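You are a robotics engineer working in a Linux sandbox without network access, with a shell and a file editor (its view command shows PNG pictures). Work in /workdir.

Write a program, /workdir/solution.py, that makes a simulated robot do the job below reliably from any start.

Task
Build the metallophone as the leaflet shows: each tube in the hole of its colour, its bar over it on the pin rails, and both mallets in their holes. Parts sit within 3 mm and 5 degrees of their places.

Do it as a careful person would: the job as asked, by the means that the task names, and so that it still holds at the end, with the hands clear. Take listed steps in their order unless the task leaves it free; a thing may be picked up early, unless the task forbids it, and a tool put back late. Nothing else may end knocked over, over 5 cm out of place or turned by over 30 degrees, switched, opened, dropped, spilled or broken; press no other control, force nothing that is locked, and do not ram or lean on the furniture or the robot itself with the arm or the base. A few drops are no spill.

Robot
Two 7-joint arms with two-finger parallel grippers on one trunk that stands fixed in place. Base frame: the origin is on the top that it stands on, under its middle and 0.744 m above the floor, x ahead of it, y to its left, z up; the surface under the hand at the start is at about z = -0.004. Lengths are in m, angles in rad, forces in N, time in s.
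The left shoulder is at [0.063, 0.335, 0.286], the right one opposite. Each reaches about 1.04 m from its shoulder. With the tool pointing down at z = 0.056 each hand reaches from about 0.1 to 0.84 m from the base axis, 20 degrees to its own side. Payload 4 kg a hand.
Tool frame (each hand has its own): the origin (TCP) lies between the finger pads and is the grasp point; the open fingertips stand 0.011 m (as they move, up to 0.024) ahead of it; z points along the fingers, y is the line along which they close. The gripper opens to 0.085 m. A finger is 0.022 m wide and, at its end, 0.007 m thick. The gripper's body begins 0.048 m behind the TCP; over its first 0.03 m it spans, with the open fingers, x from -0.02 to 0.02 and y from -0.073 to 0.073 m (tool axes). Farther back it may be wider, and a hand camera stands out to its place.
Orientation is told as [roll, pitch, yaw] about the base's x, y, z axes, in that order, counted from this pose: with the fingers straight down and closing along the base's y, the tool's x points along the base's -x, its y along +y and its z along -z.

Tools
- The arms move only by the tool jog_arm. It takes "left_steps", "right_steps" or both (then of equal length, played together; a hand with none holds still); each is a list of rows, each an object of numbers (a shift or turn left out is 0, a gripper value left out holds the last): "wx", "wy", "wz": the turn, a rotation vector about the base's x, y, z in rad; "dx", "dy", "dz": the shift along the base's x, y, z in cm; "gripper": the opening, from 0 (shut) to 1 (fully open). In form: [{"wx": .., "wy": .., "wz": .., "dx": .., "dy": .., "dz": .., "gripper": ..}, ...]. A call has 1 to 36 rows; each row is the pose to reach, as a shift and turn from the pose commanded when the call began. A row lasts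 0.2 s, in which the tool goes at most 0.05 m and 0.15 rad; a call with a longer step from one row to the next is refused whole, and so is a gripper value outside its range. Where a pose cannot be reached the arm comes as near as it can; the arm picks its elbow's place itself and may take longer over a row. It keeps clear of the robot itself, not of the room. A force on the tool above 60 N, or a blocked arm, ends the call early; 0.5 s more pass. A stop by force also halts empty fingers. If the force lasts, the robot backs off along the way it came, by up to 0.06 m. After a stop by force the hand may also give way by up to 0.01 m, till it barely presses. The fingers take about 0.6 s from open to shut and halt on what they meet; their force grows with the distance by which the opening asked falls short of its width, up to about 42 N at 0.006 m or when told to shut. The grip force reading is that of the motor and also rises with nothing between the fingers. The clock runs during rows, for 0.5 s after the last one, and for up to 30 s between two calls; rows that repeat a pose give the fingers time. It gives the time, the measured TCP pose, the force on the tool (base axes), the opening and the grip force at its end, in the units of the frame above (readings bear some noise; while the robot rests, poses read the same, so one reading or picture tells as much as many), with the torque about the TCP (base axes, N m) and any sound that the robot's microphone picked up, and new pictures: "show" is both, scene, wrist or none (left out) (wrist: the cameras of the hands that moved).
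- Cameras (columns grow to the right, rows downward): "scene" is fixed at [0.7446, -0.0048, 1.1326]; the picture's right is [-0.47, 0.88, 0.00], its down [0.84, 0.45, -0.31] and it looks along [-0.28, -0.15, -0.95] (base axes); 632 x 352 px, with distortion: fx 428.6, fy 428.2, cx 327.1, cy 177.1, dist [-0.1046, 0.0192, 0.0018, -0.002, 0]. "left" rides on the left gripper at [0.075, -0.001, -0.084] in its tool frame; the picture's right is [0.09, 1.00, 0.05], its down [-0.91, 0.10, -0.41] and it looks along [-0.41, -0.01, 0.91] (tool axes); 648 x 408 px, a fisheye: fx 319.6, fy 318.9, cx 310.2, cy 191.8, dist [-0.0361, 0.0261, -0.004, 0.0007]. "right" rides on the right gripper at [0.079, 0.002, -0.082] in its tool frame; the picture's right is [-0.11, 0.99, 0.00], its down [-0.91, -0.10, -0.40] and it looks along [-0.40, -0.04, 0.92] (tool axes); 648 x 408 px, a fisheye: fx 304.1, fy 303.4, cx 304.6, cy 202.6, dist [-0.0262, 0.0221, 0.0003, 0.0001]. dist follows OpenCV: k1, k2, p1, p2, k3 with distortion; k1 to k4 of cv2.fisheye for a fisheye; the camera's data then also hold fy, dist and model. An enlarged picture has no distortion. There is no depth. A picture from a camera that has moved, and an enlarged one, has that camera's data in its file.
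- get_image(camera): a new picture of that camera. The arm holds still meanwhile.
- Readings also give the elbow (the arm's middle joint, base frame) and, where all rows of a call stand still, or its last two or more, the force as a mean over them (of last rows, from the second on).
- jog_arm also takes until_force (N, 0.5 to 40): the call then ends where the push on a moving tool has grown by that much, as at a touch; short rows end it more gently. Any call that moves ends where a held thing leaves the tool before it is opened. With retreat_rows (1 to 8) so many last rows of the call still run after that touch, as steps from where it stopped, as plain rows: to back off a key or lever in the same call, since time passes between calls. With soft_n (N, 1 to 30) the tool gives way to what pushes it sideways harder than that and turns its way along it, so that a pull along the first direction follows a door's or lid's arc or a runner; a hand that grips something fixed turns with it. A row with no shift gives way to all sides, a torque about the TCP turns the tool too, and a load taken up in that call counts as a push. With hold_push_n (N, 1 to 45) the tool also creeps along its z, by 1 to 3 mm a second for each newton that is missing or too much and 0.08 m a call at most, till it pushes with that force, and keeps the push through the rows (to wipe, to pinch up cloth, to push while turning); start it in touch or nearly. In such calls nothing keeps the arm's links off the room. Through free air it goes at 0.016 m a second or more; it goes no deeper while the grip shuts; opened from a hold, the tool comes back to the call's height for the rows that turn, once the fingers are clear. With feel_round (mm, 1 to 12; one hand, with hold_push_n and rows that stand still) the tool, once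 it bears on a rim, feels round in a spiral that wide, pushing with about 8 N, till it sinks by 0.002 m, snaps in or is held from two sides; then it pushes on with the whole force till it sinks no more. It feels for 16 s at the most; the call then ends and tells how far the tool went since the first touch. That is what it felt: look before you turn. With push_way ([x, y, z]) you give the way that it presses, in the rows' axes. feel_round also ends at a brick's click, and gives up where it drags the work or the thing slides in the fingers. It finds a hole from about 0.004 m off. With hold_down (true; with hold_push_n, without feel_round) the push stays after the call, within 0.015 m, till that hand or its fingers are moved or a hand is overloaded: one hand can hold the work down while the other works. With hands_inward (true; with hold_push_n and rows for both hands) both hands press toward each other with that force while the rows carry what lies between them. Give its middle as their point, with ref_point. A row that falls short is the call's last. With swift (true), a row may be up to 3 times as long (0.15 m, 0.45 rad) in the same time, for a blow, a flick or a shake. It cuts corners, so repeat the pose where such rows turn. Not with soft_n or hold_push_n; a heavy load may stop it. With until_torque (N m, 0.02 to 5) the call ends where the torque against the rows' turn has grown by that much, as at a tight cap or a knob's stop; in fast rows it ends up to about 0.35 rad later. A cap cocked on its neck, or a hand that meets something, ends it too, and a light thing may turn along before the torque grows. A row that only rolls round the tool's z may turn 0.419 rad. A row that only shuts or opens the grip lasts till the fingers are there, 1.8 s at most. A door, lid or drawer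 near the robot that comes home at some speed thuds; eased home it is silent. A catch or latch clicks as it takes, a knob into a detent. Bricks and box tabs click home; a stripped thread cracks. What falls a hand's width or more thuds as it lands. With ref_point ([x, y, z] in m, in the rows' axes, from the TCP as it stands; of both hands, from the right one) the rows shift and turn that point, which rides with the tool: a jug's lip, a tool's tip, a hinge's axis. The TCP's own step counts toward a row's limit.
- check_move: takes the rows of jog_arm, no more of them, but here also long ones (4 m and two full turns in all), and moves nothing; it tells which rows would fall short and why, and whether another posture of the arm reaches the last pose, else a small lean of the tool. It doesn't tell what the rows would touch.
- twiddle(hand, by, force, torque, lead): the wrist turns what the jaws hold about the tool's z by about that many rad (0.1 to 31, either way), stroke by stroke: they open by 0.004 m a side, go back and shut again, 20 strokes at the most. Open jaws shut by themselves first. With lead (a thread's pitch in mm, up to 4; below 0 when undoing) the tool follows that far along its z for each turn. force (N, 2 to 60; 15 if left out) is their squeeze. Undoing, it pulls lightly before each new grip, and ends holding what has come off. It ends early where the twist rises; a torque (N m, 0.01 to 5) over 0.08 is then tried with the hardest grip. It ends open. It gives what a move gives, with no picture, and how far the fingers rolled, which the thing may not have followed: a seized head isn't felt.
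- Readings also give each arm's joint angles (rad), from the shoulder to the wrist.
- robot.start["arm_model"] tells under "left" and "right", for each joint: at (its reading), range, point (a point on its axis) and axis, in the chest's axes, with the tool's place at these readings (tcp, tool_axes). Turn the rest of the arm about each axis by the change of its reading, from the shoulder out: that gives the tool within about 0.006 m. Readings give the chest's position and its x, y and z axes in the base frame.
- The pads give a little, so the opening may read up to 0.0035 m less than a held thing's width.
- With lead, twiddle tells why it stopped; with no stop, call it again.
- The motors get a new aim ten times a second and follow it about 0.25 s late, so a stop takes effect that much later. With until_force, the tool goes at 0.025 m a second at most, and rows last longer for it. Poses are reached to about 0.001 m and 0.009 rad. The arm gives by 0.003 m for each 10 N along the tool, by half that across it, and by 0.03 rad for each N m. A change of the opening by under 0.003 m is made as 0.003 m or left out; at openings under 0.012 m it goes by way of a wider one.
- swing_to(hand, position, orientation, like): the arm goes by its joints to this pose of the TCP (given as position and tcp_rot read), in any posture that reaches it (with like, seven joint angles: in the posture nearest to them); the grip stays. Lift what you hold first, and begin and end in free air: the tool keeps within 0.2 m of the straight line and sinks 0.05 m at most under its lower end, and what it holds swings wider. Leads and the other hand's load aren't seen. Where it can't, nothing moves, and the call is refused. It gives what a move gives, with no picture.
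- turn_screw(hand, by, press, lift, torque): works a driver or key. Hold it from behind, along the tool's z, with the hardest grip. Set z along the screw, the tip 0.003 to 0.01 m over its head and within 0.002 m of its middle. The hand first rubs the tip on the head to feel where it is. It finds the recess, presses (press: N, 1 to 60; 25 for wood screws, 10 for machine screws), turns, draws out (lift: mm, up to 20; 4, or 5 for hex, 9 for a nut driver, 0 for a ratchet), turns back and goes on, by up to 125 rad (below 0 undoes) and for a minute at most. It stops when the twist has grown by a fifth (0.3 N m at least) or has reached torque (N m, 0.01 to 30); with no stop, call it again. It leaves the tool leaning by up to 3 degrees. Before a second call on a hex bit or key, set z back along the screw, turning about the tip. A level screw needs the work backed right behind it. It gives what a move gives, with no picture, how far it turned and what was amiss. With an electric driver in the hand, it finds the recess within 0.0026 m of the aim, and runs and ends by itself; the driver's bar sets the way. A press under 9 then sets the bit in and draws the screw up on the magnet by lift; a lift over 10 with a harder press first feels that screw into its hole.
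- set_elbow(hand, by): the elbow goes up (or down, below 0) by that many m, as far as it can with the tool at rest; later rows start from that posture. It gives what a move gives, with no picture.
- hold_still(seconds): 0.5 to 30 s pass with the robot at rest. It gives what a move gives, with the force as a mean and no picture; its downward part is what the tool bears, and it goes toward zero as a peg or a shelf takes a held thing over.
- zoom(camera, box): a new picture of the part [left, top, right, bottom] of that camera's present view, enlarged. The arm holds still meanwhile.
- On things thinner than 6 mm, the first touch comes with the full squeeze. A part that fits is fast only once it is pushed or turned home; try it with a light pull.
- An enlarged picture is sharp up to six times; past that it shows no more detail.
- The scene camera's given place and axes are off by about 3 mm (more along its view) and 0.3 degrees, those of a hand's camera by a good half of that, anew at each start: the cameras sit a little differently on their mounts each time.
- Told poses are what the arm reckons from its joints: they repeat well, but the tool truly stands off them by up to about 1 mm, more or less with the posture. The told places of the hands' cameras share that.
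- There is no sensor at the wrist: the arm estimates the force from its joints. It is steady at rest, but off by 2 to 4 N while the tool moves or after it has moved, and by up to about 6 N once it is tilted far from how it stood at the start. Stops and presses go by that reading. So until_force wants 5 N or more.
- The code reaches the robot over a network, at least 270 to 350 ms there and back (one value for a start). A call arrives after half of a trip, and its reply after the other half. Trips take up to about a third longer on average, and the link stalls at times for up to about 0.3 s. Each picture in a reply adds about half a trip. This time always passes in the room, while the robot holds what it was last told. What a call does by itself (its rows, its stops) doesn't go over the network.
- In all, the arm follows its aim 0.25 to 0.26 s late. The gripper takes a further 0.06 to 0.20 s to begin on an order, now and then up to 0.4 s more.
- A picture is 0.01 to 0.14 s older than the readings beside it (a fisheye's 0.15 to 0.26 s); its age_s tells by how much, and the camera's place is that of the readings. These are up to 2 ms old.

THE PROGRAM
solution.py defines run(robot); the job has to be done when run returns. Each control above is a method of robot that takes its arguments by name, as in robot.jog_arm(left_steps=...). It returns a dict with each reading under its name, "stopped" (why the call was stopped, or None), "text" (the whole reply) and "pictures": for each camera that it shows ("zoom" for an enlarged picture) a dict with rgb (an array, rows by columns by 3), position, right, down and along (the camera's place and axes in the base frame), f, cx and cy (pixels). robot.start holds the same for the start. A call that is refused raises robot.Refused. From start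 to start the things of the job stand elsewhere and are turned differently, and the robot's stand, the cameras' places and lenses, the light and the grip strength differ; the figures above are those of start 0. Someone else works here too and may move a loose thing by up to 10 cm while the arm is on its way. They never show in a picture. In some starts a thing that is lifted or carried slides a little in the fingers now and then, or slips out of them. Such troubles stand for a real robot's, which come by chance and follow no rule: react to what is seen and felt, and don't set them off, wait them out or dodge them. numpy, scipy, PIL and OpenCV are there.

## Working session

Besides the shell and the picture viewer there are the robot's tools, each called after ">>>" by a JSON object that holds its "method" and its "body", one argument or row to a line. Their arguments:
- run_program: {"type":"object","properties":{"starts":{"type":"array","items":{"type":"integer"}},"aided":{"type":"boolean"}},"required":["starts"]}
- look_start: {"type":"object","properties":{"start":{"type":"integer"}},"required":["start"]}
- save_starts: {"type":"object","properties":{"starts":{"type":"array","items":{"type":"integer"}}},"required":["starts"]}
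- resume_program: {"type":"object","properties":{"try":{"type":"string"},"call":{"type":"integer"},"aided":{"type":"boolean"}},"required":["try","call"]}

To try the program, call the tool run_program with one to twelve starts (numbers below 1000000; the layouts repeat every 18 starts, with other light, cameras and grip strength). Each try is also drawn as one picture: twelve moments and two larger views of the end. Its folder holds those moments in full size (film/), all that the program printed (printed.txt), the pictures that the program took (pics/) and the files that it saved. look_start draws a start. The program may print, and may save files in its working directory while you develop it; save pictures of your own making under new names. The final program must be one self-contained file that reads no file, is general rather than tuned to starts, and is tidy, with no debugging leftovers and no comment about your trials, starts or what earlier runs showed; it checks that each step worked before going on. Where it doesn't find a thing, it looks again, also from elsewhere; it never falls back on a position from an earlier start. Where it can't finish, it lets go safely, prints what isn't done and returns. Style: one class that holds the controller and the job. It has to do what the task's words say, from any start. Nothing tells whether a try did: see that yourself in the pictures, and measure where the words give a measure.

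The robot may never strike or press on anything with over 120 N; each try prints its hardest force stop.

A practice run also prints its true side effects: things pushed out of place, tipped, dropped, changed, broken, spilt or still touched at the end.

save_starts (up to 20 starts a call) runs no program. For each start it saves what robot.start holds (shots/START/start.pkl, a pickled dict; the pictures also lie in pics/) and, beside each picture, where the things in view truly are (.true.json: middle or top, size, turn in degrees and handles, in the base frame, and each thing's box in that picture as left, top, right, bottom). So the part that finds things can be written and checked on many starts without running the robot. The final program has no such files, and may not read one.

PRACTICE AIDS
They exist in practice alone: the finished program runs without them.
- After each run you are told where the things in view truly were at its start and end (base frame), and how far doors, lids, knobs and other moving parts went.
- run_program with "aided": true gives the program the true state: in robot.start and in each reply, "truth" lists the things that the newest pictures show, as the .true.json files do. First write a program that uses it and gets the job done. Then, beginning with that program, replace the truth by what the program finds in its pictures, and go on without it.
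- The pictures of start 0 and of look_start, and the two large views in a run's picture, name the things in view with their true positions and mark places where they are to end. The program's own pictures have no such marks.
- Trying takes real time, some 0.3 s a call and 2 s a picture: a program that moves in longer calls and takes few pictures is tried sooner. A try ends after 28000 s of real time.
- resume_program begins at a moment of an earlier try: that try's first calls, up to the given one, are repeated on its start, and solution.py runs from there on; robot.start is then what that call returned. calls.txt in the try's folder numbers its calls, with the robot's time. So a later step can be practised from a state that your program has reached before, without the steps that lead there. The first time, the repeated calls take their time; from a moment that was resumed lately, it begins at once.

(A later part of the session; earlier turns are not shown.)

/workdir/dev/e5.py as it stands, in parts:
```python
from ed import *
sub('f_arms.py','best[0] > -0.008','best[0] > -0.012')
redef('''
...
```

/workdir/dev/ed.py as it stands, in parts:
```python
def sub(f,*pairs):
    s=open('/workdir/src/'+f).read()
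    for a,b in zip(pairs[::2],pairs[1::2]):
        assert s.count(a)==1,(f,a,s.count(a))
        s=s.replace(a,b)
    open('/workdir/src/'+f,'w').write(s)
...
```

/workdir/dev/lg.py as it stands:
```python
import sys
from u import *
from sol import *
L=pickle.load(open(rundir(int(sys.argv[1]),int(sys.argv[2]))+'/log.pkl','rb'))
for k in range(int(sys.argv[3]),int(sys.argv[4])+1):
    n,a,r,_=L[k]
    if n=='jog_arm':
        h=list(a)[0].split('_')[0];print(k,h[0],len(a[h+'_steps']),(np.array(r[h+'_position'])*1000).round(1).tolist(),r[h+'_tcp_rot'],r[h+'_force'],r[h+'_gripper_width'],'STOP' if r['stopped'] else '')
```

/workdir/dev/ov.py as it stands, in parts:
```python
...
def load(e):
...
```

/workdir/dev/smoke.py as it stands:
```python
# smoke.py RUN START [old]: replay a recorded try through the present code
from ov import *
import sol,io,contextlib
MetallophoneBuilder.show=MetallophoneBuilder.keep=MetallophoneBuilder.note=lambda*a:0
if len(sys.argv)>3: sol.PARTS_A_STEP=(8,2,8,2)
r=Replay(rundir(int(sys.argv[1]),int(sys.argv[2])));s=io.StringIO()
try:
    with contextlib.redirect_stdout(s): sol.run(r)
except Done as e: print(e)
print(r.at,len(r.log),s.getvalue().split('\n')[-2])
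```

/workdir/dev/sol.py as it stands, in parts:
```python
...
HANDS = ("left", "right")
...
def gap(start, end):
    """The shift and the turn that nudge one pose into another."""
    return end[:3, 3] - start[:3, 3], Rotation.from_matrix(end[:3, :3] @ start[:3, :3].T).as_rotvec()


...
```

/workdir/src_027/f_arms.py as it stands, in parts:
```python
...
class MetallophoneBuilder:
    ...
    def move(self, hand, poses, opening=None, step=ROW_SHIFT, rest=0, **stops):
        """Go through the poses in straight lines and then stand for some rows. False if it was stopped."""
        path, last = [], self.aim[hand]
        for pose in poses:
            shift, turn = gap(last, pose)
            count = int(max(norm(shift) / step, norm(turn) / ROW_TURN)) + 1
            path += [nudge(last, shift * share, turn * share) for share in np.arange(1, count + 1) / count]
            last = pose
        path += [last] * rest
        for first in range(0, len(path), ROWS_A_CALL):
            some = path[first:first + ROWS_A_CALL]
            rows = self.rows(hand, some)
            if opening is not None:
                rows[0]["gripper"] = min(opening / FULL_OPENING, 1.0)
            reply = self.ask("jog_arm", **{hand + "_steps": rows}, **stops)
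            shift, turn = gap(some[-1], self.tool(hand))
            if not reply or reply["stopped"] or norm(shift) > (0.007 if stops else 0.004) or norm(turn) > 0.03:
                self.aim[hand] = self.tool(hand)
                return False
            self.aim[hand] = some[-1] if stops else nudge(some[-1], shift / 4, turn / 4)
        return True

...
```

>>> {"method": "run_program", "body": {
  "starts": [143,161,136,142,148,144,145,149,151,152,153,137]
}}

```text
start 143: the program ran to its end; ended at 1187 s after 674 calls; force stops 0; side effects: none; picture: runs/027_start143/film.png
truly, at the start (base frame, m): red resonator tube middle [0.796, -0.374, 0.033], turned 147.0 degrees; red tone bar middle [0.315, 0.228, 0.011], turned 65.0 degrees; orange resonator tube middle [0.7, -0.36, 0.029], turned 167.0 degrees; orange tone bar middle [0.772, -0.229, 0.011], turned 39.0 degrees; yellow resonator tube middle [0.191, 0.038, 0.025], turned 128.0 degrees; yellow tone bar middle [0.251, 0.078, 0.011], turned 56.0 degrees; green resonator tube middle [0.361, 0.051, 0.023], turned 150.0 degrees; green tone bar middle [0.269, 0.123, 0.011], turned -120.0 degrees; teal resonator tube middle [0.2, -0.099, 0.021], turned 138.0 degrees; teal tone bar middle [0.815, -0.202, 0.011], turned -135.0 degrees; blue resonator tube middle [0.661, -0.293, 0.018], turned 136.0 degrees; blue tone bar middle [0.861, -0.171, 0.011], turned -142.0 degrees; purple resonator tube middle [0.76, -0.422, 0.015], turned 161.0 degrees; purple tone bar middle [0.292, 0.177, 0.011], turned 61.0 degrees; pink resonator tube middle [0.13, -0.033, 0.014], turned 142.0 degrees; pink tone bar middle [0.722, -0.268, 0.011], turned -136.0 degrees
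truly, at the end (base frame, m): red resonator tube middle [0.594, -0.207, 0.06], turned 162.0 degrees; red tone bar middle [0.595, -0.207, 0.11], turned 143.0 degrees; orange resonator tube middle [0.567, -0.185, 0.064], turned 135.0 degrees; orange tone bar middle [0.566, -0.185, 0.11], turned 143.0 degrees; yellow resonator tube middle [0.539, -0.165, 0.068], turned 66.0 degrees; yellow tone bar middle [0.539, -0.164, 0.11], turned 142.0 degrees; green resonator tube middle [0.511, -0.143, 0.07], turned 136.0 degrees; green tone bar middle [0.512, -0.143, 0.11], turned 143.0 degrees; teal resonator tube middle [0.483, -0.122, 0.072], turned 94.0 degrees; teal tone bar middle [0.484, -0.123, 0.11], turned 143.0 degrees; blue resonator tube middle [0.456, -0.101, 0.075], turned 151.0 degrees; blue tone bar middle [0.457, -0.101, 0.11], turned 143.0 degrees; purple resonator tube middle [0.428, -0.08, 0.078], turned -155.0 degrees; purple tone bar middle [0.428, -0.08, 0.11], turned 143.0 degrees; pink resonator tube middle [0.4, -0.059, 0.079], turned -114.0 degrees; pink tone bar middle [0.401, -0.06, 0.11], turned 143.0 degrees

start 161: the program ran to its end; ended at 1050 s after 597 calls; force stops 0; side effects: none; picture: runs/027_start161/film.png
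truly, at the start (base frame, m): red resonator tube middle [0.796, -0.375, 0.033], turned 147.0 degrees; red tone bar middle [0.315, 0.228, 0.011], turned 65.0 degrees; orange resonator tube middle [0.7, -0.36, 0.029], turned 167.0 degrees; orange tone bar middle [0.772, -0.229, 0.011], turned 39.0 degrees; yellow resonator tube middle [0.191, 0.038, 0.025], turned 128.0 degrees; yellow tone bar middle [0.251, 0.078, 0.011], turned 56.0 degrees; green resonator tube middle [0.361, 0.05, 0.023], turned 150.0 degrees; green tone bar middle [0.269, 0.123, 0.011], turned -120.0 degrees; teal resonator tube middle [0.2, -0.099, 0.021], turned 138.0 degrees; teal tone bar middle [0.815, -0.202, 0.011], turned -135.0 degrees; blue resonator tube middle [0.66, -0.293, 0.018], turned 136.0 degrees; blue tone bar middle [0.861, -0.171, 0.011], turned -142.0 degrees; purple resonator tube middle [0.76, -0.423, 0.015], turned 161.0 degrees; purple tone bar middle [0.292, 0.177, 0.011], turned 61.0 degrees; pink resonator tube middle [0.13, -0.033, 0.014], turned 142.0 degrees; pink tone bar middle [0.722, -0.268, 0.011], turned -136.0 degrees
truly, at the end (base frame, m): red resonator tube middle [0.594, -0.207, 0.06], turned 164.0 degrees; red tone bar middle [0.594, -0.207, 0.11], turned 143.0 degrees; orange resonator tube middle [0.566, -0.186, 0.064], turned -120.0 degrees; orange tone bar middle [0.565, -0.185, 0.11], turned 143.0 degrees; yellow resonator tube middle [0.539, -0.165, 0.068], turned 84.0 degrees; yellow tone bar middle [0.538, -0.164, 0.11], turned 143.0 degrees; green resonator tube middle [0.511, -0.143, 0.07], turned 116.0 degrees; green tone bar middle [0.511, -0.144, 0.11], turned 143.0 degrees; teal resonator tube middle [0.483, -0.122, 0.072],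 turned 91.0 degrees; teal tone bar middle [0.483, -0.122, 0.11], turned 143.0 degrees; blue resonator tube middle [0.455, -0.101, 0.075], turned 166.0 degrees; blue tone bar middle [0.456, -0.101, 0.11], turned 143.0 degrees; purple resonator tube middle [0.428, -0.08, 0.078], turned -150.0 degrees; purple tone bar middle [0.427, -0.08, 0.11], turned 143.0 degrees; pink resonator tube middle [0.4, -0.059, 0.079], turned 154.0 degrees; pink tone bar middle [0.399, -0.059, 0.11], turned 143.0 degrees

start 136: the program ran to its end; ended at 1037 s after 601 calls; force stops 0; side effects: none; picture: runs/027_start136/film.png
truly, at the start (base frame, m): red resonator tube middle [0.14, -0.135, 0.039], turned 149.0 degrees; red tone bar middle [0.303, 0.262, 0.014], turned 57.0 degrees; orange resonator tube middle [0.448, -0.41, 0.035], turned 104.0 degrees; orange tone bar middle [0.76, -0.318, 0.014], turned 41.0 degrees; yellow resonator tube middle [0.595, -0.372, 0.031], turned 134.0 degrees; yellow tone bar middle [0.167, 0.136, 0.014], turned -124.0 degrees; green resonator tube middle [0.561, -0.422, 0.029], turned 143.0 degrees; green tone bar middle [0.72, -0.363, 0.014], turned 47.0 degrees; teal resonator tube middle [0.632, -0.266, 0.026], turned 163.0 degrees; teal tone bar middle [0.253, 0.219, 0.014], turned -139.0 degrees; blue resonator tube middle [0.078, 0.087, 0.023], turned 112.0 degrees; blue tone bar middle [0.807, -0.281, 0.014], turned 34.0 degrees; purple resonator tube middle [0.087, -0.03, 0.02], turned 146.0 degrees; purple tone bar middle [0.212, 0.18, 0.014], turned 48.0 degrees; pink resonator tube middle [0.197, 0.027, 0.019], turned 116.0 degrees; pink tone bar middle [0.856, -0.238, 0.014], turned -152.0 degrees
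truly, at the end (base frame, m): red resonator tube middle [0.528, -0.205, 0.067], turned -165.0 degrees; red tone bar middle [0.528, -0.204, 0.119], turned 137.0 degrees; orange resonator tube middle [0.501, -0.179, 0.071], turned 118.0 degrees; orange tone bar middle [0.501, -0.18, 0.119], turned 137.0 degrees; yellow resonator tube middle [0.475, -0.154, 0.075], turned 143.0 degrees; yellow tone bar middle [0.475, -0.155, 0.119], turned 137.0 degrees; green resonator tube middle [0.449, -0.129, 0.077], turned -166.0 degrees; green tone bar middle [0.449, -0.129, 0.119], turned 137.0 degrees; teal resonator tube middle [0.422, -0.104, 0.08], turned 176.0 degrees; teal tone bar middle [0.423, -0.104, 0.119], turned 137.0 degrees; blue resonator tube middle [0.396, -0.079, 0.083], turned 56.0 degrees; blue tone bar middle [0.396, -0.078, 0.119], turned 137.0 degrees; purple resonator tube middle [0.369, -0.054, 0.086], turned 161.0 degrees; purple tone bar middle [0.37, -0.054, 0.119], turned 137.0 degrees; pink resonator tube middle [0.343, -0.03, 0.087], turned 74.0 degrees; pink tone bar middle [0.344, -0.029, 0.119], turned 136.0 degrees

start 142: the program ran to its end; ended at 1006 s after 559 calls; force stops 0; side effects: none; picture: runs/027_start142/film.png
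truly, at the start (base frame, m): red resonator tube middle [0.122, -0.021, 0.038], turned 115.0 degrees; red tone bar middle [0.407, 0.206, 0.013], turned -148.0 degrees; orange resonator tube middle [0.127, 0.101, 0.034], turned 131.0 degrees; orange tone bar middle [0.685, -0.422, 0.013], turned 10.0 degrees; yellow resonator tube middle [0.418, -0.391, 0.03], turned 117.0 degrees; yellow tone bar middle [0.304, 0.152, 0.013], turned -148.0 degrees; green resonator tube middle [0.168, -0.071, 0.028], turned 87.0 degrees; green tone bar middle [0.247, 0.123, 0.013], turned 28.0 degrees; teal resonator tube middle [0.443, -0.481, 0.025], turned 139.0 degrees; teal tone bar middle [0.626, -0.434, 0.013], turned -172.0 degrees; blue resonator tube middle [0.118, 0.154, 0.022], turned 110.0 degrees; blue tone bar middle [0.356, 0.183, 0.013], turned 34.0 degrees; purple resonator tube middle [0.611, -0.571, 0.019], turned 98.0 degrees; purple tone bar middle [0.745, -0.405, 0.013], turned -160.0 degrees; pink resonator tube middle [0.52, -0.485, 0.018], turned 129.0 degrees; pink tone bar middle [0.575, -0.446, 0.013], turned 16.0 degrees
truly, at the end (base frame, m): red resonator tube middle [0.484, -0.286, 0.065], turned 26.0 degrees; red tone bar middle [0.485, -0.286, 0.116], turned 122.0 degrees; orange resonator tube middle [0.466, -0.256, 0.069], turned 0.0 degrees; orange tone bar middle [0.466, -0.256, 0.116], turned 122.0 degrees; yellow resonator tube middle [0.448, -0.225, 0.073], turned 164.0 degrees; yellow tone bar middle [0.447, -0.226, 0.116], turned 122.0 degrees; green resonator tube middle [0.429, -0.195, 0.075], turned 27.0 degrees; green tone bar middle [0.429, -0.195, 0.116], turned 122.0 degrees; teal resonator tube middle [0.41, -0.165, 0.078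], turned -179.0 degrees; teal tone bar middle [0.41, -0.165, 0.116], turned 122.0 degrees; blue resonator tube middle [0.391, -0.134, 0.081], turned 48.0 degrees; blue tone bar middle [0.391, -0.135, 0.116], turned 122.0 degrees; purple resonator tube middle [0.373, -0.104, 0.084], turned 177.0 degrees; purple tone bar middle [0.373, -0.105, 0.116], turned 122.0 degrees; pink resonator tube middle [0.353, -0.074, 0.085], turned -159.0 degrees; pink tone bar middle [0.354, -0.074, 0.116], turned 122.0 degrees

start 148: the program ran to its end; ended at 1165 s after 672 calls; force stops 0; side effects: none; picture: runs/027_start148/film.png
truly, at the start (base frame, m): red resonator tube middle [0.424, -0.472, 0.037], turned 101.0 degrees; red tone bar middle [0.615, -0.406, 0.009], turned 29.0 degrees; orange resonator tube middle [0.148, -0.063, 0.033], turned 167.0 degrees; orange tone bar middle [0.231, 0.108, 0.009], turned -149.0 degrees; yellow resonator tube middle [0.108, 0.201, 0.028], turned 145.0 degrees; yellow tone bar middle [0.665, -0.376, 0.009], turned -151.0 degrees; green resonator tube middle [0.185, -0.027, 0.026], turned 124.0 degrees; green tone bar middle [0.568, -0.438, 0.009], turned -151.0 degrees; teal resonator tube middle [0.61, -0.538, 0.023], turned 93.0 degrees; teal tone bar middle [0.373, 0.214, 0.009], turned 52.0 degrees; blue resonator tube middle [0.36, -0.313, 0.02], turned 74.0 degrees; blue tone bar middle [0.278, 0.147, 0.009], turned -150.0 degrees; purple resonator tube middle [0.115, 0.011, 0.017], turned 133.0 degrees; purple tone bar middle [0.329, 0.173, 0.009], turned 39.0 degrees; pink resonator tube middle [0.528, -0.535, 0.016], turned 111.0 degrees; pink tone bar middle [0.716, -0.338, 0.009], turned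 -156.0 degrees
truly, at the end (base frame, m): red resonator tube middle [0.483, -0.286, 0.067], turned 114.0 degrees; red tone bar middle [0.482, -0.285, 0.123], turned 121.0 degrees; orange resonator tube middle [0.462, -0.253, 0.072], turned 76.0 degrees; orange tone bar middle [0.462, -0.251, 0.123], turned 121.0 degrees; yellow resonator tube middle [0.442, -0.219, 0.076], turned 69.0 degrees; yellow tone bar middle [0.442, -0.218, 0.123], turned 121.0 degrees; green resonator tube middle [0.422, -0.186, 0.078], turned 75.0 degrees; green tone bar middle [0.422, -0.185, 0.123], turned 121.0 degrees; teal resonator tube middle [0.402, -0.152, 0.081], turned 136.0 degrees; teal tone bar middle [0.402, -0.152, 0.123], turned 121.0 degrees; blue resonator tube middle [0.382, -0.119, 0.084], turned 120.0 degrees; blue tone bar middle [0.382, -0.118, 0.123], turned 121.0 degrees; purple resonator tube middle [0.361, -0.085, 0.088], turned 58.0 degrees; purple tone bar middle [0.362, -0.084, 0.123], turned 121.0 degrees; pink resonator tube middle [0.341, -0.052, 0.089], turned -177.0 degrees; pink tone bar middle [0.341, -0.051, 0.123], turned 121.0 degrees

start 144: the program ran to its end; ended at 1055 s after 598 calls; force stops 0; side effects: none; picture: runs/027_start144/film.png
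truly, at the start (base frame, m): red resonator tube middle [0.521, -0.355, 0.037], turned 132.0 degrees; red tone bar middle [0.139, 0.148, 0.011], turned -147.0 degrees; orange resonator tube middle [0.072, 0.057, 0.032], turned 102.0 degrees; orange tone bar middle [0.292, 0.245, 0.011], turned -150.0 degrees; yellow resonator tube middle [0.601, -0.414, 0.028], turned 108.0 degrees; yellow tone bar middle [0.731, -0.352, 0.011], turned -120.0 degrees; green resonator tube middle [0.559, -0.311, 0.026], turned 99.0 degrees; green tone bar middle [0.774, -0.309, 0.011], turned 55.0 degrees; teal resonator tube middle [0.137, -0.118, 0.023], turned 106.0 degrees; teal tone bar middle [0.192, 0.177, 0.011], turned -153.0 degrees; blue resonator tube middle [0.142, 0.019, 0.02], turned 104.0 degrees; blue tone bar middle [0.246, 0.211, 0.011], turned -163.0 degrees; purple resonator tube middle [0.195, -0.054, 0.017], turned 119.0 degrees; purple tone bar middle [0.816, -0.261, 0.011], turned 36.0 degrees; pink resonator tube middle [0.666, -0.508, 0.016], turned 125.0 degrees; pink tone bar middle [0.692, -0.394, 0.011], turned 49.0 degrees
truly, at the end (base frame, m): red resonator tube middle [0.51, -0.231, 0.065], turned 133.0 degrees; red tone bar middle [0.51, -0.23, 0.118], turned 135.0 degrees; orange resonator tube middle [0.484, -0.205, 0.069], turned 30.0 degrees; orange tone bar middle [0.484, -0.204, 0.118], turned 135.0 degrees; yellow tone bar middle [0.458, -0.177, 0.118], turned 135.0 degrees; green resonator tube middle [0.432, -0.152, 0.075], turned 133.0 degrees; green tone bar middle [0.432, -0.151, 0.118], turned 135.0 degrees; teal resonator tube middle [0.406, -0.126, 0.078], turned 60.0 degrees; teal tone bar middle [0.407, -0.125, 0.118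], turned 135.0 degrees; blue resonator tube middle [0.38, -0.099, 0.081], turned 45.0 degrees; blue tone bar middle [0.38, -0.098, 0.118], turned 135.0 degrees; purple resonator tube middle [0.354, -0.073, 0.084], turned 139.0 degrees; purple tone bar middle [0.353, -0.072, 0.118], turned 135.0 degrees; pink resonator tube middle [0.328, -0.047, 0.085], turned 165.0 degrees; pink tone bar middle [0.327, -0.046, 0.118], turned 135.0 degrees; pin rail middle [0.39, -0.167, 0.112], turned 132.0 degrees

start 145: the program ran to its end; ended at 1041 s after 586 calls; force stops 0; side effects: none; picture: runs/027_start145/film.png
truly, at the start (base frame, m): red resonator tube middle [0.196, -0.159, 0.04], turned 100.0 degrees; red tone bar middle [0.774, -0.348, 0.015], turned 53.0 degrees; orange resonator tube middle [0.203, 0.025, 0.036], turned 127.0 degrees; orange tone bar middle [0.736, -0.39, 0.015], turned -136.0 degrees; yellow resonator tube middle [0.027, 0.077, 0.032], turned 126.0 degrees; yellow tone bar middle [0.254, 0.15, 0.015], turned 38.0 degrees; green resonator tube middle [0.176, -0.08, 0.03], turned 134.0 degrees; green tone bar middle [0.21, 0.114, 0.015], turned 40.0 degrees; teal resonator tube middle [0.593, -0.359, 0.027], turned 151.0 degrees; teal tone bar middle [0.338, 0.244, 0.015], turned -137.0 degrees; blue resonator tube middle [0.752, -0.506, 0.024], turned 137.0 degrees; blue tone bar middle [0.817, -0.312, 0.015], turned 53.0 degrees; purple resonator tube middle [0.539, -0.446, 0.021], turned 133.0 degrees; purple tone bar middle [0.297, 0.195, 0.015], turned 47.0 degrees; pink resonator tube middle [0.604, -0.481, 0.02], turned 114.0 degrees; pink tone bar middle [0.686, -0.432, 0.015], turned -130.0 degrees
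truly, at the end (base frame, m): red resonator tube middle [0.538, -0.261, 0.068], turned 45.0 degrees; red tone bar middle [0.538, -0.26, 0.122], turned 132.0 degrees; orange resonator tube middle [0.513, -0.233, 0.073], turned 46.0 degrees; orange tone bar middle [0.513, -0.232, 0.122], turned 132.0 degrees; yellow resonator tube middle [0.489, -0.206, 0.077], turned 45.0 degrees; yellow tone bar middle [0.488, -0.204, 0.122], turned 132.0 degrees; green resonator tube middle [0.464, -0.177, 0.079], turned 75.0 degrees; green tone bar middle [0.464, -0.176, 0.122], turned 132.0 degrees; teal resonator tube middle [0.439, -0.149, 0.082], turned -164.0 degrees; teal tone bar middle [0.439, -0.149, 0.122], turned 132.0 degrees; blue resonator tube middle [0.415, -0.122, 0.085], turned 151.0 degrees; blue tone bar middle [0.415, -0.122, 0.122], turned 132.0 degrees; purple resonator tube middle [0.39, -0.094, 0.088], turned -168.0 degrees; purple tone bar middle [0.39, -0.094, 0.122], turned 132.0 degrees; pink resonator tube middle [0.365, -0.066, 0.089], turned 171.0 degrees; pink tone bar middle [0.364, -0.066, 0.122], turned 132.0 degrees

start 149: the program ran to its end; ended at 1099 s after 621 calls; force stops 0; side effects: none; picture: runs/027_start149/film.png
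truly, at the start (base frame, m): red resonator tube middle [0.581, -0.419, 0.034], turned 122.0 degrees; red tone bar middle [0.24, 0.15, 0.009], turned 26.0 degrees; orange resonator tube middle [0.509, -0.39, 0.03], turned 112.0 degrees; orange tone bar middle [0.732, -0.3, 0.009], turned 22.0 degrees; yellow resonator tube middle [0.128, -0.032, 0.026], turned 124.0 degrees; yellow tone bar middle [0.401, 0.204, 0.009], turned 27.0 degrees; green resonator tube middle [0.222, -0.122, 0.024], turned 150.0 degrees; green tone bar middle [0.688, -0.333, 0.009], turned -150.0 degrees; teal resonator tube middle [0.087, 0.069, 0.021], turned 175.0 degrees; teal tone bar middle [0.291, 0.17, 0.009], turned 30.0 degrees; blue resonator tube middle [0.705, -0.514, 0.018], turned 143.0 degrees; blue tone bar middle [0.634, -0.357, 0.009], turned -154.0 degrees; purple resonator tube middle [0.64, -0.474, 0.015], turned 111.0 degrees; purple tone bar middle [0.348, 0.189, 0.009], turned -144.0 degrees; pink resonator tube middle [0.171, -0.076, 0.014], turned 150.0 degrees; pink tone bar middle [0.787, -0.263, 0.009], turned 46.0 degrees
truly, at the end (base frame, m): red resonator tube middle [0.532, -0.248, 0.062], turned 154.0 degrees; red tone bar middle [0.532, -0.248, 0.114], turned 129.0 degrees; orange resonator tube middle [0.509, -0.22, 0.066], turned 151.0 degrees; orange tone bar middle [0.509, -0.22, 0.114], turned 129.0 degrees; yellow resonator tube middle [0.486, -0.192, 0.07], turned 73.0 degrees; yellow tone bar middle [0.486, -0.192, 0.114], turned 130.0 degrees; green resonator tube middle [0.463, -0.163, 0.072], turned 150.0 degrees; green tone bar middle [0.464, -0.163, 0.114], turned 129.0 degrees; teal resonator tube middle [0.44, -0.136, 0.075],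 turned 99.0 degrees; teal tone bar middle [0.441, -0.135, 0.114], turned 130.0 degrees; blue resonator tube middle [0.417, -0.107, 0.078], turned -165.0 degrees; blue tone bar middle [0.417, -0.107, 0.114], turned 129.0 degrees; purple resonator tube middle [0.395, -0.079, 0.081], turned 172.0 degrees; purple tone bar middle [0.395, -0.078, 0.114], turned 130.0 degrees; pink resonator tube middle [0.371, -0.051, 0.082], turned 165.0 degrees; pink tone bar middle [0.372, -0.05, 0.114], turned 129.0 degrees

start 151: the program ran to its end; ended at 1194 s after 675 calls; force stops 0; side effects: none; picture: runs/027_start151/film.png
truly, at the start (base frame, m): red resonator tube middle [0.602, -0.373, 0.044], turned 148.0 degrees; red tone bar middle [0.248, 0.107, 0.015], turned -131.0 degrees; orange resonator tube middle [0.665, -0.322, 0.039], turned 140.0 degrees; orange tone bar middle [0.366, 0.225, 0.015], turned -128.0 degrees; yellow resonator tube middle [0.238, 0.0, 0.035], turned 135.0 degrees; yellow tone bar middle [0.793, -0.405, 0.015], turned -110.0 degrees; green resonator tube middle [0.202, -0.16, 0.033], turned 168.0 degrees; green tone bar middle [0.795, -0.347, 0.015], turned 75.0 degrees; teal resonator tube middle [0.161, -0.104, 0.03], turned 160.0 degrees; teal tone bar middle [0.29, 0.143, 0.015], turned 49.0 degrees; blue resonator tube middle [0.183, 0.073, 0.026], turned 166.0 degrees; blue tone bar middle [0.807, -0.291, 0.015], turned -98.0 degrees; purple resonator tube middle [0.714, -0.496, 0.023], turned 123.0 degrees; purple tone bar middle [0.782, -0.459, 0.015], turned 67.0 degrees; pink resonator tube middle [0.68, -0.454, 0.022], turned -170.0 degrees; pink tone bar middle [0.324, 0.186, 0.015], turned -131.0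 degrees
truly, at the end (base frame, m): red resonator tube middle [0.581, -0.256, 0.075], turned 150.0 degrees; red tone bar middle [0.581, -0.256, 0.132], turned 136.0 degrees; orange resonator tube middle [0.551, -0.228, 0.079], turned 143.0 degrees; orange tone bar middle [0.552, -0.228, 0.132], turned 136.0 degrees; yellow resonator tube middle [0.524, -0.2, 0.084], turned 76.0 degrees; yellow tone bar middle [0.524, -0.2, 0.132], turned 136.0 degrees; green resonator tube middle [0.495, -0.172, 0.086], turned 121.0 degrees; green tone bar middle [0.495, -0.172, 0.132], turned 136.0 degrees; teal resonator tube middle [0.466, -0.144, 0.089], turned 177.0 degrees; teal tone bar middle [0.467, -0.145, 0.132], turned 136.0 degrees; blue resonator tube middle [0.437, -0.116, 0.092], turned 106.0 degrees; blue tone bar middle [0.436, -0.116, 0.132], turned 136.0 degrees; purple resonator tube middle [0.408, -0.088, 0.096], turned 164.0 degrees; purple tone bar middle [0.409, -0.089, 0.132], turned 136.0 degrees; pink resonator tube middle [0.38, -0.06, 0.097], turned -111.0 degrees; pink tone bar middle [0.38, -0.061, 0.132], turned 136.0 degrees

start 152: the program ran to its end; ended at 1104 s after 633 calls; force stops 0; side effects: none; picture: runs/027_start152/film.png
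truly, at the start (base frame, m): red resonator tube middle [0.174, -0.072, 0.035], turned 120.0 degrees; red tone bar middle [0.273, 0.135, 0.012], turned -133.0 degrees; orange resonator tube middle [0.782, -0.483, 0.031], turned 155.0 degrees; orange tone bar middle [0.741, -0.279, 0.012], turned -119.0 degrees; yellow resonator tube middle [0.229, -0.125, 0.027], turned 139.0 degrees; yellow tone bar middle [0.767, -0.228, 0.012], turned 62.0 degrees; green resonator tube middle [0.752, -0.404, 0.025], turned 122.0 degrees; green tone bar middle [0.241, 0.086, 0.012], turned -122.0 degrees; teal resonator tube middle [0.66, -0.395, 0.022], turned 158.0 degrees; teal tone bar middle [0.344, 0.227, 0.012], turned 41.0 degrees; blue resonator tube middle [0.171, -0.004, 0.02], turned 124.0 degrees; blue tone bar middle [0.304, 0.182, 0.012], turned -146.0 degrees; purple resonator tube middle [0.077, -0.045, 0.017], turned 136.0 degrees; purple tone bar middle [0.796, -0.171, 0.012], turned 42.0 degrees; pink resonator tube middle [0.604, -0.337, 0.016], turned 165.0 degrees; pink tone bar middle [0.72, -0.333, 0.012], turned -116.0 degrees
truly, at the end (base frame, m): red resonator tube middle [0.563, -0.21, 0.061], turned 45.0 degrees; red tone bar middle [0.563, -0.21, 0.111], turned 141.0 degrees; orange resonator tube middle [0.536, -0.188, 0.065], turned -135.0 degrees; orange tone bar middle [0.536, -0.188, 0.111], turned 141.0 degrees; yellow resonator tube middle [0.509, -0.166, 0.069], turned 124.0 degrees; yellow tone bar middle [0.51, -0.166, 0.111], turned 140.0 degrees; green resonator tube middle [0.483, -0.144, 0.071], turned 152.0 degrees; green tone bar middle [0.484, -0.144, 0.111], turned 140.0 degrees; teal resonator tube middle [0.456, -0.122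, 0.074], turned -159.0 degrees; teal tone bar middle [0.457, -0.121, 0.111], turned 140.0 degrees; blue resonator tube middle [0.43, -0.1, 0.076], turned 140.0 degrees; blue tone bar middle [0.43, -0.101, 0.111], turned 140.0 degrees; purple resonator tube middle [0.402, -0.078, 0.079], turned 151.0 degrees; purple tone bar middle [0.403, -0.077, 0.111], turned 141.0 degrees; pink resonator tube middle [0.376, -0.056, 0.08], turned -166.0 degrees; pink tone bar middle [0.376, -0.057, 0.111], turned 141.0 degrees

start 153: the program ran to its end; ended at 1092 s after 608 calls; force stops 0; side effects: none; picture: runs/027_start153/film.png
truly, at the start (base frame, m): red resonator tube middle [0.116, -0.051, 0.041], turned 109.0 degrees; red tone bar middle [0.328, 0.151, 0.013], turned -147.0 degrees; orange resonator tube middle [0.105, 0.085, 0.036], turned 100.0 degrees; orange tone bar middle [0.649, -0.469, 0.013], turned 21.0 degrees; yellow resonator tube middle [0.529, -0.661, 0.032], turned 88.0 degrees; yellow tone bar middle [0.189, 0.059, 0.013], turned 34.0 degrees; green resonator tube middle [0.06, -0.062, 0.03], turned 125.0 degrees; green tone bar middle [0.708, -0.458, 0.013], turned 23.0 degrees; teal resonator tube middle [0.469, -0.603, 0.027], turned 106.0 degrees; teal tone bar middle [0.277, 0.115, 0.013], turned -139.0 degrees; blue resonator tube middle [0.395, -0.553, 0.024], turned 84.0 degrees; blue tone bar middle [0.237, 0.086, 0.013], turned -145.0 degrees; purple resonator tube middle [0.253, -0.039, 0.021], turned 107.0 degrees; purple tone bar middle [0.595, -0.491, 0.013], turned 17.0 degrees; pink resonator tube middle [0.468, -0.501, 0.02], turned 125.0 degrees; pink tone bar middle [0.539, -0.5, 0.013], turned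 -153.0 degrees
truly, at the end (base frame, m): red resonator tube middle [0.444, -0.353, 0.07], turned 10.0 degrees; red tone bar middle [0.444, -0.352, 0.125], turned 120.0 degrees; orange resonator tube middle [0.425, -0.319, 0.075], turned -16.0 degrees; orange tone bar middle [0.425, -0.319, 0.125], turned 120.0 degrees; yellow resonator tube middle [0.406, -0.286, 0.079], turned 115.0 degrees; yellow tone bar middle [0.405, -0.286, 0.125], turned 120.0 degrees; green resonator tube middle [0.386, -0.253, 0.081], turned -127.0 degrees; green tone bar middle [0.386, -0.253, 0.125], turned 120.0 degrees; teal resonator tube middle [0.367, -0.22, 0.084], turned 135.0 degrees; teal tone bar middle [0.367, -0.22, 0.125], turned 120.0 degrees; blue resonator tube middle [0.348, -0.186, 0.087], turned 117.0 degrees; blue tone bar middle [0.347, -0.186, 0.125], turned 120.0 degrees; purple resonator tube middle [0.328, -0.153, 0.09], turned 120.0 degrees; purple tone bar middle [0.328, -0.153, 0.125], turned 120.0 degrees; pink resonator tube middle [0.309, -0.12, 0.091], turned 176.0 degrees; pink tone bar middle [0.308, -0.121, 0.125], turned 120.0 degrees

start 137: the program ran to its end; ended at 1195 s after 635 calls; force stops 0; side effects: none; picture: runs/027_start137/film.png
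truly, at the start (base frame, m): red resonator tube middle [0.403, -0.381, 0.038], turned 93.0 degrees; red tone bar middle [0.531, -0.258, 0.009], turned 0.0 degrees; orange resonator tube middle [0.407, -0.332, 0.033], turned 90.0 degrees; orange tone bar middle [0.547, 0.394, 0.009], turned -167.0 degrees; yellow resonator tube middle [0.169, 0.289, 0.029], turned 94.0 degrees; yellow tone bar middle [0.362, 0.4, 0.009], turned -179.0 degrees; green resonator tube middle [0.194, 0.475, 0.027], turned 130.0 degrees; green tone bar middle [0.417, 0.396, 0.009], turned -178.0 degrees; teal resonator tube middle [0.257, 0.277, 0.024], turned 104.0 degrees; teal tone bar middle [0.586, -0.251, 0.009], turned 180.0 degrees; blue resonator tube middle [0.377, -0.213, 0.02], turned 114.0 degrees; blue tone bar middle [0.649, -0.236, 0.009], turned -164.0 degrees; purple resonator tube middle [0.246, 0.365, 0.017], turned 96.0 degrees; purple tone bar middle [0.481, 0.4, 0.009], turned 177.0 degrees; pink resonator tube middle [0.362, -0.259, 0.016], turned 78.0 degrees; pink tone bar middle [0.467, -0.274, 0.009], turned -2.0 degrees
truly, at the end (base frame, m): red resonator tube middle [0.43, -0.091, 0.068], turned 126.0 degrees; red tone bar middle [0.43, -0.09, 0.125], turned 100.0 degrees; orange resonator tube middle [0.423, -0.052, 0.073], turned 120.0 degrees; orange tone bar middle [0.422, -0.052, 0.125], turned 100.0 degrees; yellow resonator tube middle [0.416, -0.012, 0.077], turned 49.0 degrees; yellow tone bar middle [0.416, -0.012, 0.125], turned 100.0 degrees; green resonator tube middle [0.409, 0.027, 0.079], turned 10.0 degrees; green tone bar middle [0.409, 0.027, 0.125], turned 100.0 degrees; teal resonator tube middle [0.402, 0.066, 0.083], turned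 74.0 degrees; teal tone bar middle [0.402, 0.065, 0.125], turned 100.0 degrees; blue resonator tube middle [0.394, 0.104, 0.086], turned 160.0 degrees; blue tone bar middle [0.395, 0.105, 0.125], turned 100.0 degrees; purple resonator tube middle [0.388, 0.144, 0.089], turned 69.0 degrees; purple tone bar middle [0.387, 0.144, 0.125], turned 101.0 degrees; pink resonator tube middle [0.38, 0.183, 0.09], turned 92.0 degrees; pink tone bar middle [0.38, 0.183, 0.125], turned 100.0 degrees
```

View /workdir/v/e.png

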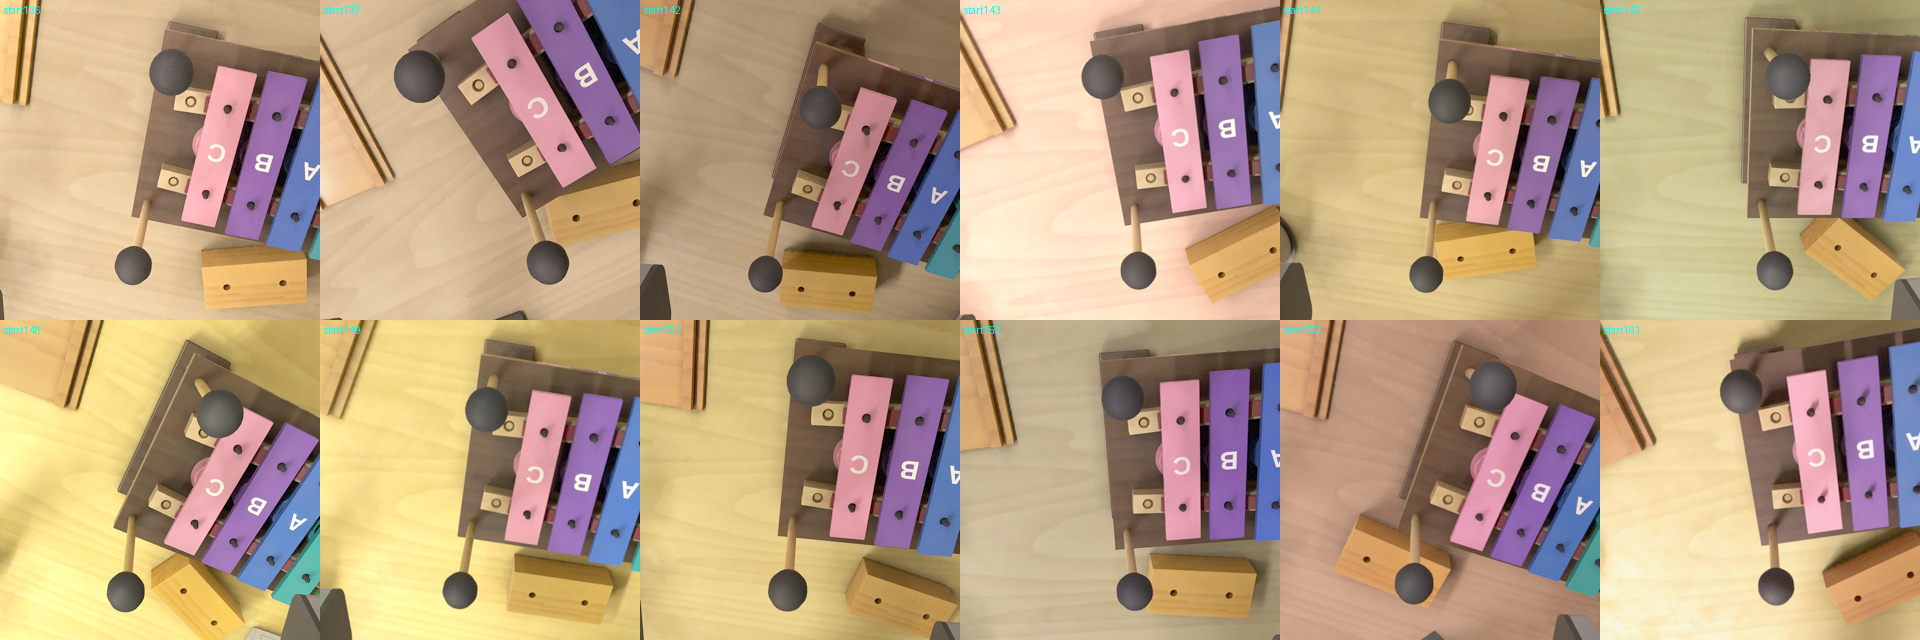

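```bash
cd /workdir; grep -B6 -A6 'could not get there' runs/027_start151/printed.txt | cut -c1-220; grep -B12 -A3 'did not go in' runs/027_start145/printed.txt | cut -c1-150; grep -h -B2 -A5 'stopped 85\|stopped 104' runs/027_start137/printed.txt runs/027_start149/printed.txt | cut -c1-110
```

```text
   sink 17.7 lag 0.8 force 2.4
   frame 0.70 [-0.1, 0.1, -0.4] [0, 1, -1]
   judge first rail off 0.3 0.84 z 0.6 tilt 0.001
second rail right 523.7 290 (0, 0.017, -0.94)
   pick 0.76 [0.3, -0.4, 0.1] [0, 0, 0]
   closed 0.30 [0.9, 1.2, 4.1] [4, -2, -3]
second rail: the arm could not get there
  !! mishap at 298
   held 0.86 [0.3, -0.3, -0.1] [-87, 1, 2]
   frame 0.91 [-0.8, -0.1, 0.1] [-1, -3, 0]
   miss [[0.5, 0.3, 0.1], [-0.4, -0.5, 0.2]]
   miss [[0.5, 0.3, 0.3], [-0.4, -0.5, 0.4]]
   miss [[0.5, 0.3, 0.2], [-0.4, -0.5, 0.3]]
   closed -0.13 [-0.1, 0.1, -0.2] [2, 0, 1]
   held 0.85 [-0.5, 0.6, 0.2] [-10, 0, 4]
   frame 0.88 [-0.3, -0.6, 0.2] [4, 1, 1]
   miss [[-0.4, -0.4, 0.2]]
   miss [[-0.4, -0.4, 0.3]]
   miss [[0.7, 0.7, 0.0]]
   miss [[0.0, 0.4, -0.5]]
   held 0.86 [-0.0, 0.0, 0.0] [1, 0, 2]
   frame 0.87 [-0.0, -0.2, -0.0] [0, 0, 0]
   sink 7.0 lag 1.6 force 2.9
   held 0.88 [0.0, 0.0, -0.0] [0, 2, 1]
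   entered [[0.1, 0.5, -2.8]]
red tube: it did not go in
  !! mishap at 85
   held 0.88 [-0.0, -0.0, 0.0] [0, 2, 3]
   frame 0.87 [-0.1, 0.3, 0.1] [0, 0, 0]
   held 0.88 [0.0, -0.0, -0.1] [-1, 2, -5]
   entered [[-0.3, 0.4, -6.0]]
  !! stopped 85 stopped in row 4 (right hand): the force on the tool changed by as much as was asked; the comm
   sink 24.4 lag 14.7 force -2.4
   sink 24.4 wiggle lag 0.5 force -3.8
   sink 37.8 lag 0.4 force -2.1
   sink 51.2 lag 1.2 force -2.2
   sink 64.7 lag 0.3 force -2.9
--
   held 0.82 [-0.0, -0.0, -0.0] [-1, 1, 2]
   entered [[0.3, 0.1, -5.7]]
  !! stopped 104 stopped in row 4 (right hand): the force on the tool changed by as much as was asked; the com
   sink 23.8 lag 12.8 force 0.9
  !! stopped 105 stopped in row 4 (right hand): the force on the tool changed by as much as was asked; the com
   sink 23.8 wiggle lag 12.7 force 0.7
   sink 23.8 wiggle lag -0.4 force -0.7
   sink 36.6 lag -0.7 force 0.5
```

```bash
cd /workdir/dev; python3 lg.py 27 151 290 301 | cut -c1-150; python3 - <<'E'
import glob,re,pickle,collections,numpy as np
from sol import *
L=pickle.load(open('/workdir/runs/027_start151/log.pkl','rb'));print(L[297][2]['text'][:300]);print(L[297][1]['right_steps'][-1])
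for d in sorted(glob.glob('/workdir/runs/027*')):
    last={}
    for m in re.finditer(r'judge (\w+ (\w+)) off ([\d.]+) ([\d.]+) z (-?[\d.]+) tilt ([\d.]+)',open(d+'/printed.txt').read()): last[m.group(1)]=(m.group(2),*map(float,m.groups()[2:]))
    L=pickle.load(open(d+'/log.pkl','rb'))
    F=max((norm(e[2][h+'_force']),k) for k,e in enumerate(L) if isinstance(e[2],dict) for h in HANDS if h+'_force' in e[2])
    print(d[-3:],len(last),' '.join('%s off %.1f sc %.2f z %.1f t %.3f;'%(k,*[f(abs(v[i]) for v in last.values() if v[0]==k) for i,f in ((1,max),(2,min),(3,max),(4,max))]) for k in ('tube','rail','bar','mallet')),'F %.0f@%d'%F)
E
```

```text
291 r 10 [547.6, -40.9, 68.7] [0.361, -0.004, 2.353] [0.1, -1.0, 0.5] 0.0293 
293 r 2 [547.6, -41.6, 29.0] [0.361, -0.004, 2.353] [1.6, -0.8, 0.5] 0.0293 
294 r 1 [549.1, -40.1, 33.3] [0.356, -0.001, 2.346] [0.8, 0.5, 4.7] 0.0172 
295 r 2 [548.1, -41.4, 50.2] [0.361, 0.002, 2.346] [1.0, -0.8, -2.0] 0.0172 
297 r 12 [449.3, -190.9, 165.6] [0.084, 0.002, 2.316] [0.3, -1.0, -2.5] 0.0172 
299 r 32 [448.5, -190.9, 169.6] [0.077, 0.0, -0.825] [0.2, -0.9, -1.8] 0.0172 
301 r 5 [449.3, -190.4, 157.8] [-0.009, -0.003, -0.819] [0.0, -0.7, -0.7] 0.0172 
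clock: 550.2
left_position: [0.3928, 0.5337, 0.3996]
left_tcp_rot: [-0.002, -0.004, -1.583]
left_force: [0.1, -0.9, 0.1]
left_mean force: [0.17, -0.92, 0.16]
left_torque: [0.23, 0.06, 0.13]
left_gripper_width: 0.0376
left_grip_force: 0.1
left_joint angles: [-0.538, 0.183, 0.021, 1.356, -0.005, 1.606
{'dx': -9.822521453547605, 'dy': -14.913955588341265, 'dz': 11.626769881383483, 'wx': 0.19169534735574142, 'wy': -0.201085764056234, 'wz': -0.02887529754463298}
136 20 tube off 0.6 sc 0.75 z 1.3 t 0.020; rail off 0.4 sc 0.84 z 0.6 t 0.003; bar off 1.1 sc 0.80 z 0.9 t 0.030; mallet off 0.5 sc 0.78 z 0.9 t 0.005; F 10@181
137 20 tube off 0.8 sc 0.69 z 1.1 t 0.022; rail off 0.3 sc 0.85 z 0.8 t 0.002; bar off 0.9 sc 0.78 z 1.3 t 0.029; mallet off 0.4 sc 0.86 z 0.9 t 0.005; F 6@320
142 20 tube off 0.7 sc 0.58 z 0.6 t 0.012; rail off 0.6 sc 0.72 z 0.6 t 0.002; bar off 1.0 sc 0.65 z 1.2 t 0.032; mallet off 0.7 sc 0.86 z 0.8 t 0.004; F 8@126
143 20 tube off 0.6 sc 0.74 z 0.8 t 0.018; rail off 0.6 sc 0.79 z 1.1 t 0.002; bar off 1.3 sc 0.86 z 1.0 t 0.020; mallet off 0.9 sc 0.86 z 0.4 t 0.022; F 7@323
144 20 tube off 0.8 sc 0.64 z 0.6 t 0.019; rail off 0.6 sc 0.85 z 0.7 t 0.003; bar off 1.3 sc 0.69 z 1.1 t 0.036; mallet off 0.7 sc 0.80 z 0.9 t 0.005; F 6@131
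145 20 tube off 1.1 sc 0.71 z 0.2 t 0.022; rail off 0.2 sc 0.81 z 0.5 t 0.008; bar off 1.4 sc 0.81 z 0.9 t 0.030; mallet off 0.4 sc 0.78 z 1.4 t 0.004; F 7@248
148 20 tube off 0.6 sc 0.69 z 0.3 t 0.017; rail off 0.4 sc 0.85 z 0.4 t 0.004; bar off 1.3 sc 0.76 z 0.8 t 0.038; mallet off 1.1 sc 0.81 z 1.1 t 0.004; F 13@159
149 20 tube off 0.6 sc 0.67 z 0.7 t 0.020; rail off 0.3 sc 0.78 z 1.0 t 0.003; bar off 1.2 sc 0.74 z 0.7 t 0.021; mallet off 0.1 sc 0.86 z 1.0 t 0.002; F 6@297
151 20 tube off 0.8 sc 0.64 z 1.2 t 0.016; rail off 0.3 sc 0.84 z 0.3 t 0.004; bar off 1.0 sc 0.70 z 0.7 t 0.019; mallet off 0.5 sc 0.78 z 0.2 t 0.006; F 5@610
152 20 tube off 0.6 sc 0.59 z 1.5 t 0.018; rail off 0.4 sc 0.82 z 0.3 t 0.005; bar off 1.2 sc 0.63 z 0.6 t 0.028; mallet off 0.8 sc 0.78 z 0.6 t 0.004; F 7@157
153 20 tube off 0.8 sc 0.62 z 1.1 t 0.021; rail off 0.5 sc 0.80 z 0.7 t 0.009; bar off 1.0 sc 0.71 z 0.6 t 0.028; mallet off 0.9 sc 0.78 z 0.6 t 0.005; F 7@246
161 20 tube off 0.6 sc 0.73 z 1.1 t 0.019; rail off 0.7 sc 0.75 z 0.7 t 0.020; bar off 1.1 sc 0.76 z 0.6 t 0.006; mallet off 0.6 sc 0.75 z 0.3 t 0.015; F 5@145
```

View /workdir/runs/027_start151/film.png

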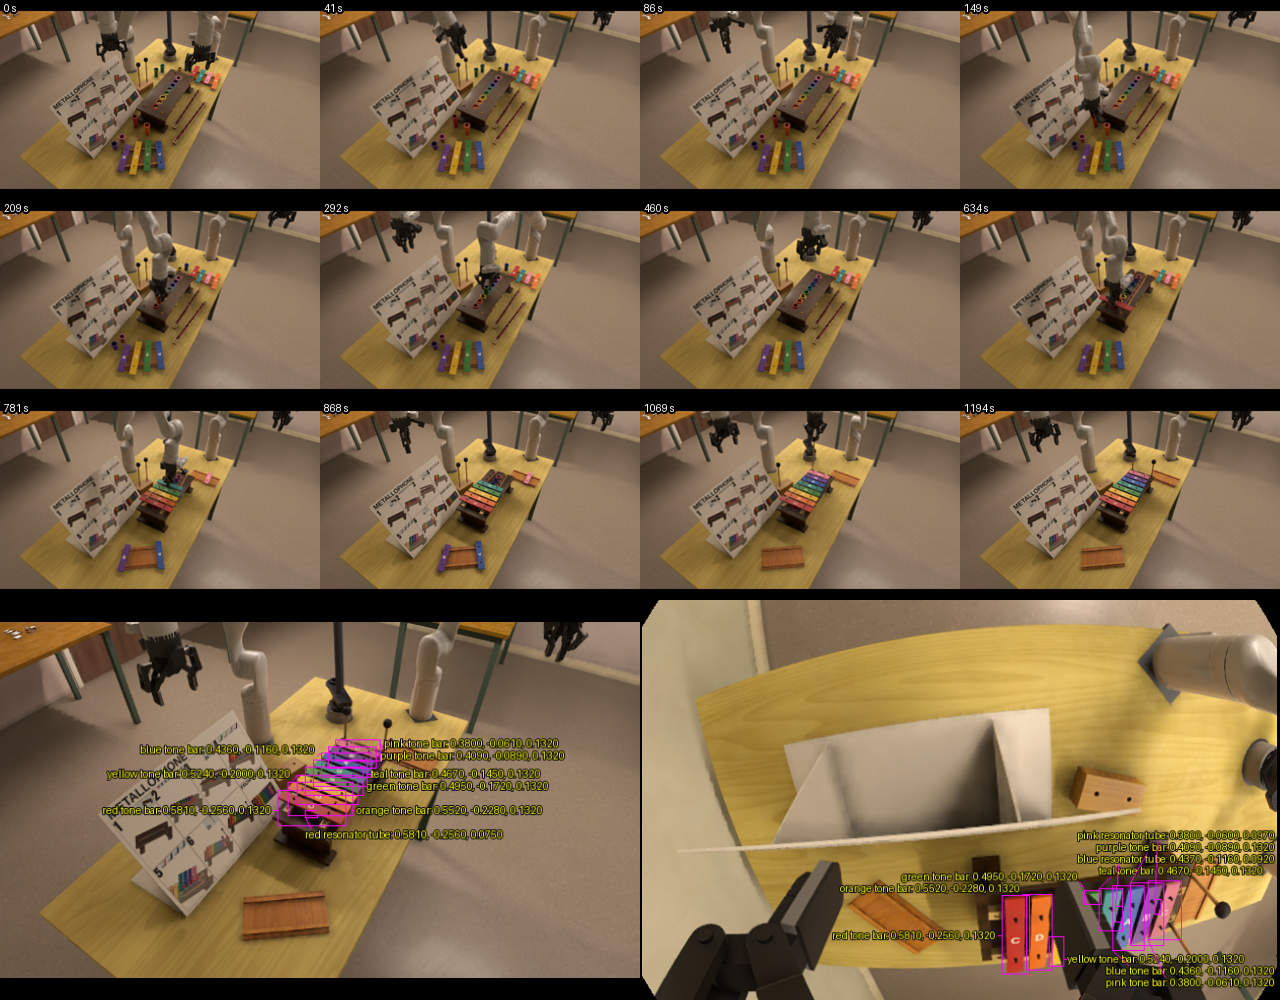

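```bash
cd /workdir/dev; python3 - <<'E'
from ed import *
sub('f_arms.py','''        path, last = [], self.aim[hand]
        for pose in poses:
            shift, turn = gap(last, pose)
''','''        path, last, may_touch = [], self.aim[hand], bool(stops) or not poses
        for pose in poses:
            shift, turn = gap(last, pose)
''','(0.007 if stops else 0.004)','(0.007 if may_touch else 0.004)','some[-1] if stops else nudge','some[-1] if may_touch else nudge')
E
./mk.sh; cat drop.py; cat dr.sh; python3 smoke.py 27 142
```

```text
1967 solution.py
# ---- practice: let parts fall on purpose
_rng = np.random.default_rng(); _dropped = set(); _travel = MetallophoneBuilder.travel; _step = MetallophoneBuilder.take_step
def _dropping(self, hand, goal, opening=None, onward=()):
    part = self.held and self.held.hand == hand and self.held.part
    if part and part.name not in _dropped and any(w in part.name for w in _DROP):
        _dropped.add(part.name)
        path = self.route(hand, self.aim[hand], self.twist(hand), goal, self.opening(hand), part, self.held.grip)
        if path:
            n = min(6 + int(_rng.random() * 6), len(path))
            self.move(hand, thinned(path[:n], ROW_SHIFT, ROW_TURN))
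            print('  !! DROP', part.name, n, len(path), self.tool(hand)[:3, 3])
            self.set_fingers(hand, self.opening(hand) + 0.008); self.set_fingers(hand, 0)
            return False
    return _travel(self, hand, goal, opening, onward)
MetallophoneBuilder.travel = _dropping
MetallophoneBuilder.take_step = lambda self, parts: (_step(self, [p for p in parts if any(w in p.name for w in _DO)]) if any(w in p.name for w in _DO for p in parts) else 0) or True
#!/bin/bash
for d in /workdir/runs/$(printf %03d $1)_*; do echo "== ${d##*_}"; grep -vE '^   (miss|sink|entered|frame|held|closed|maybe|judge|!! follow|found \[)|^(left|right|scene) \[|mishap at|^calib|^frame|^leaflet|thud|slipped out|^ *$' $d/printed.txt | sed 's/array//g' | cut -c1-${2:-110} | head -${3:-70}; done
559 560 The metallophone is built.
```

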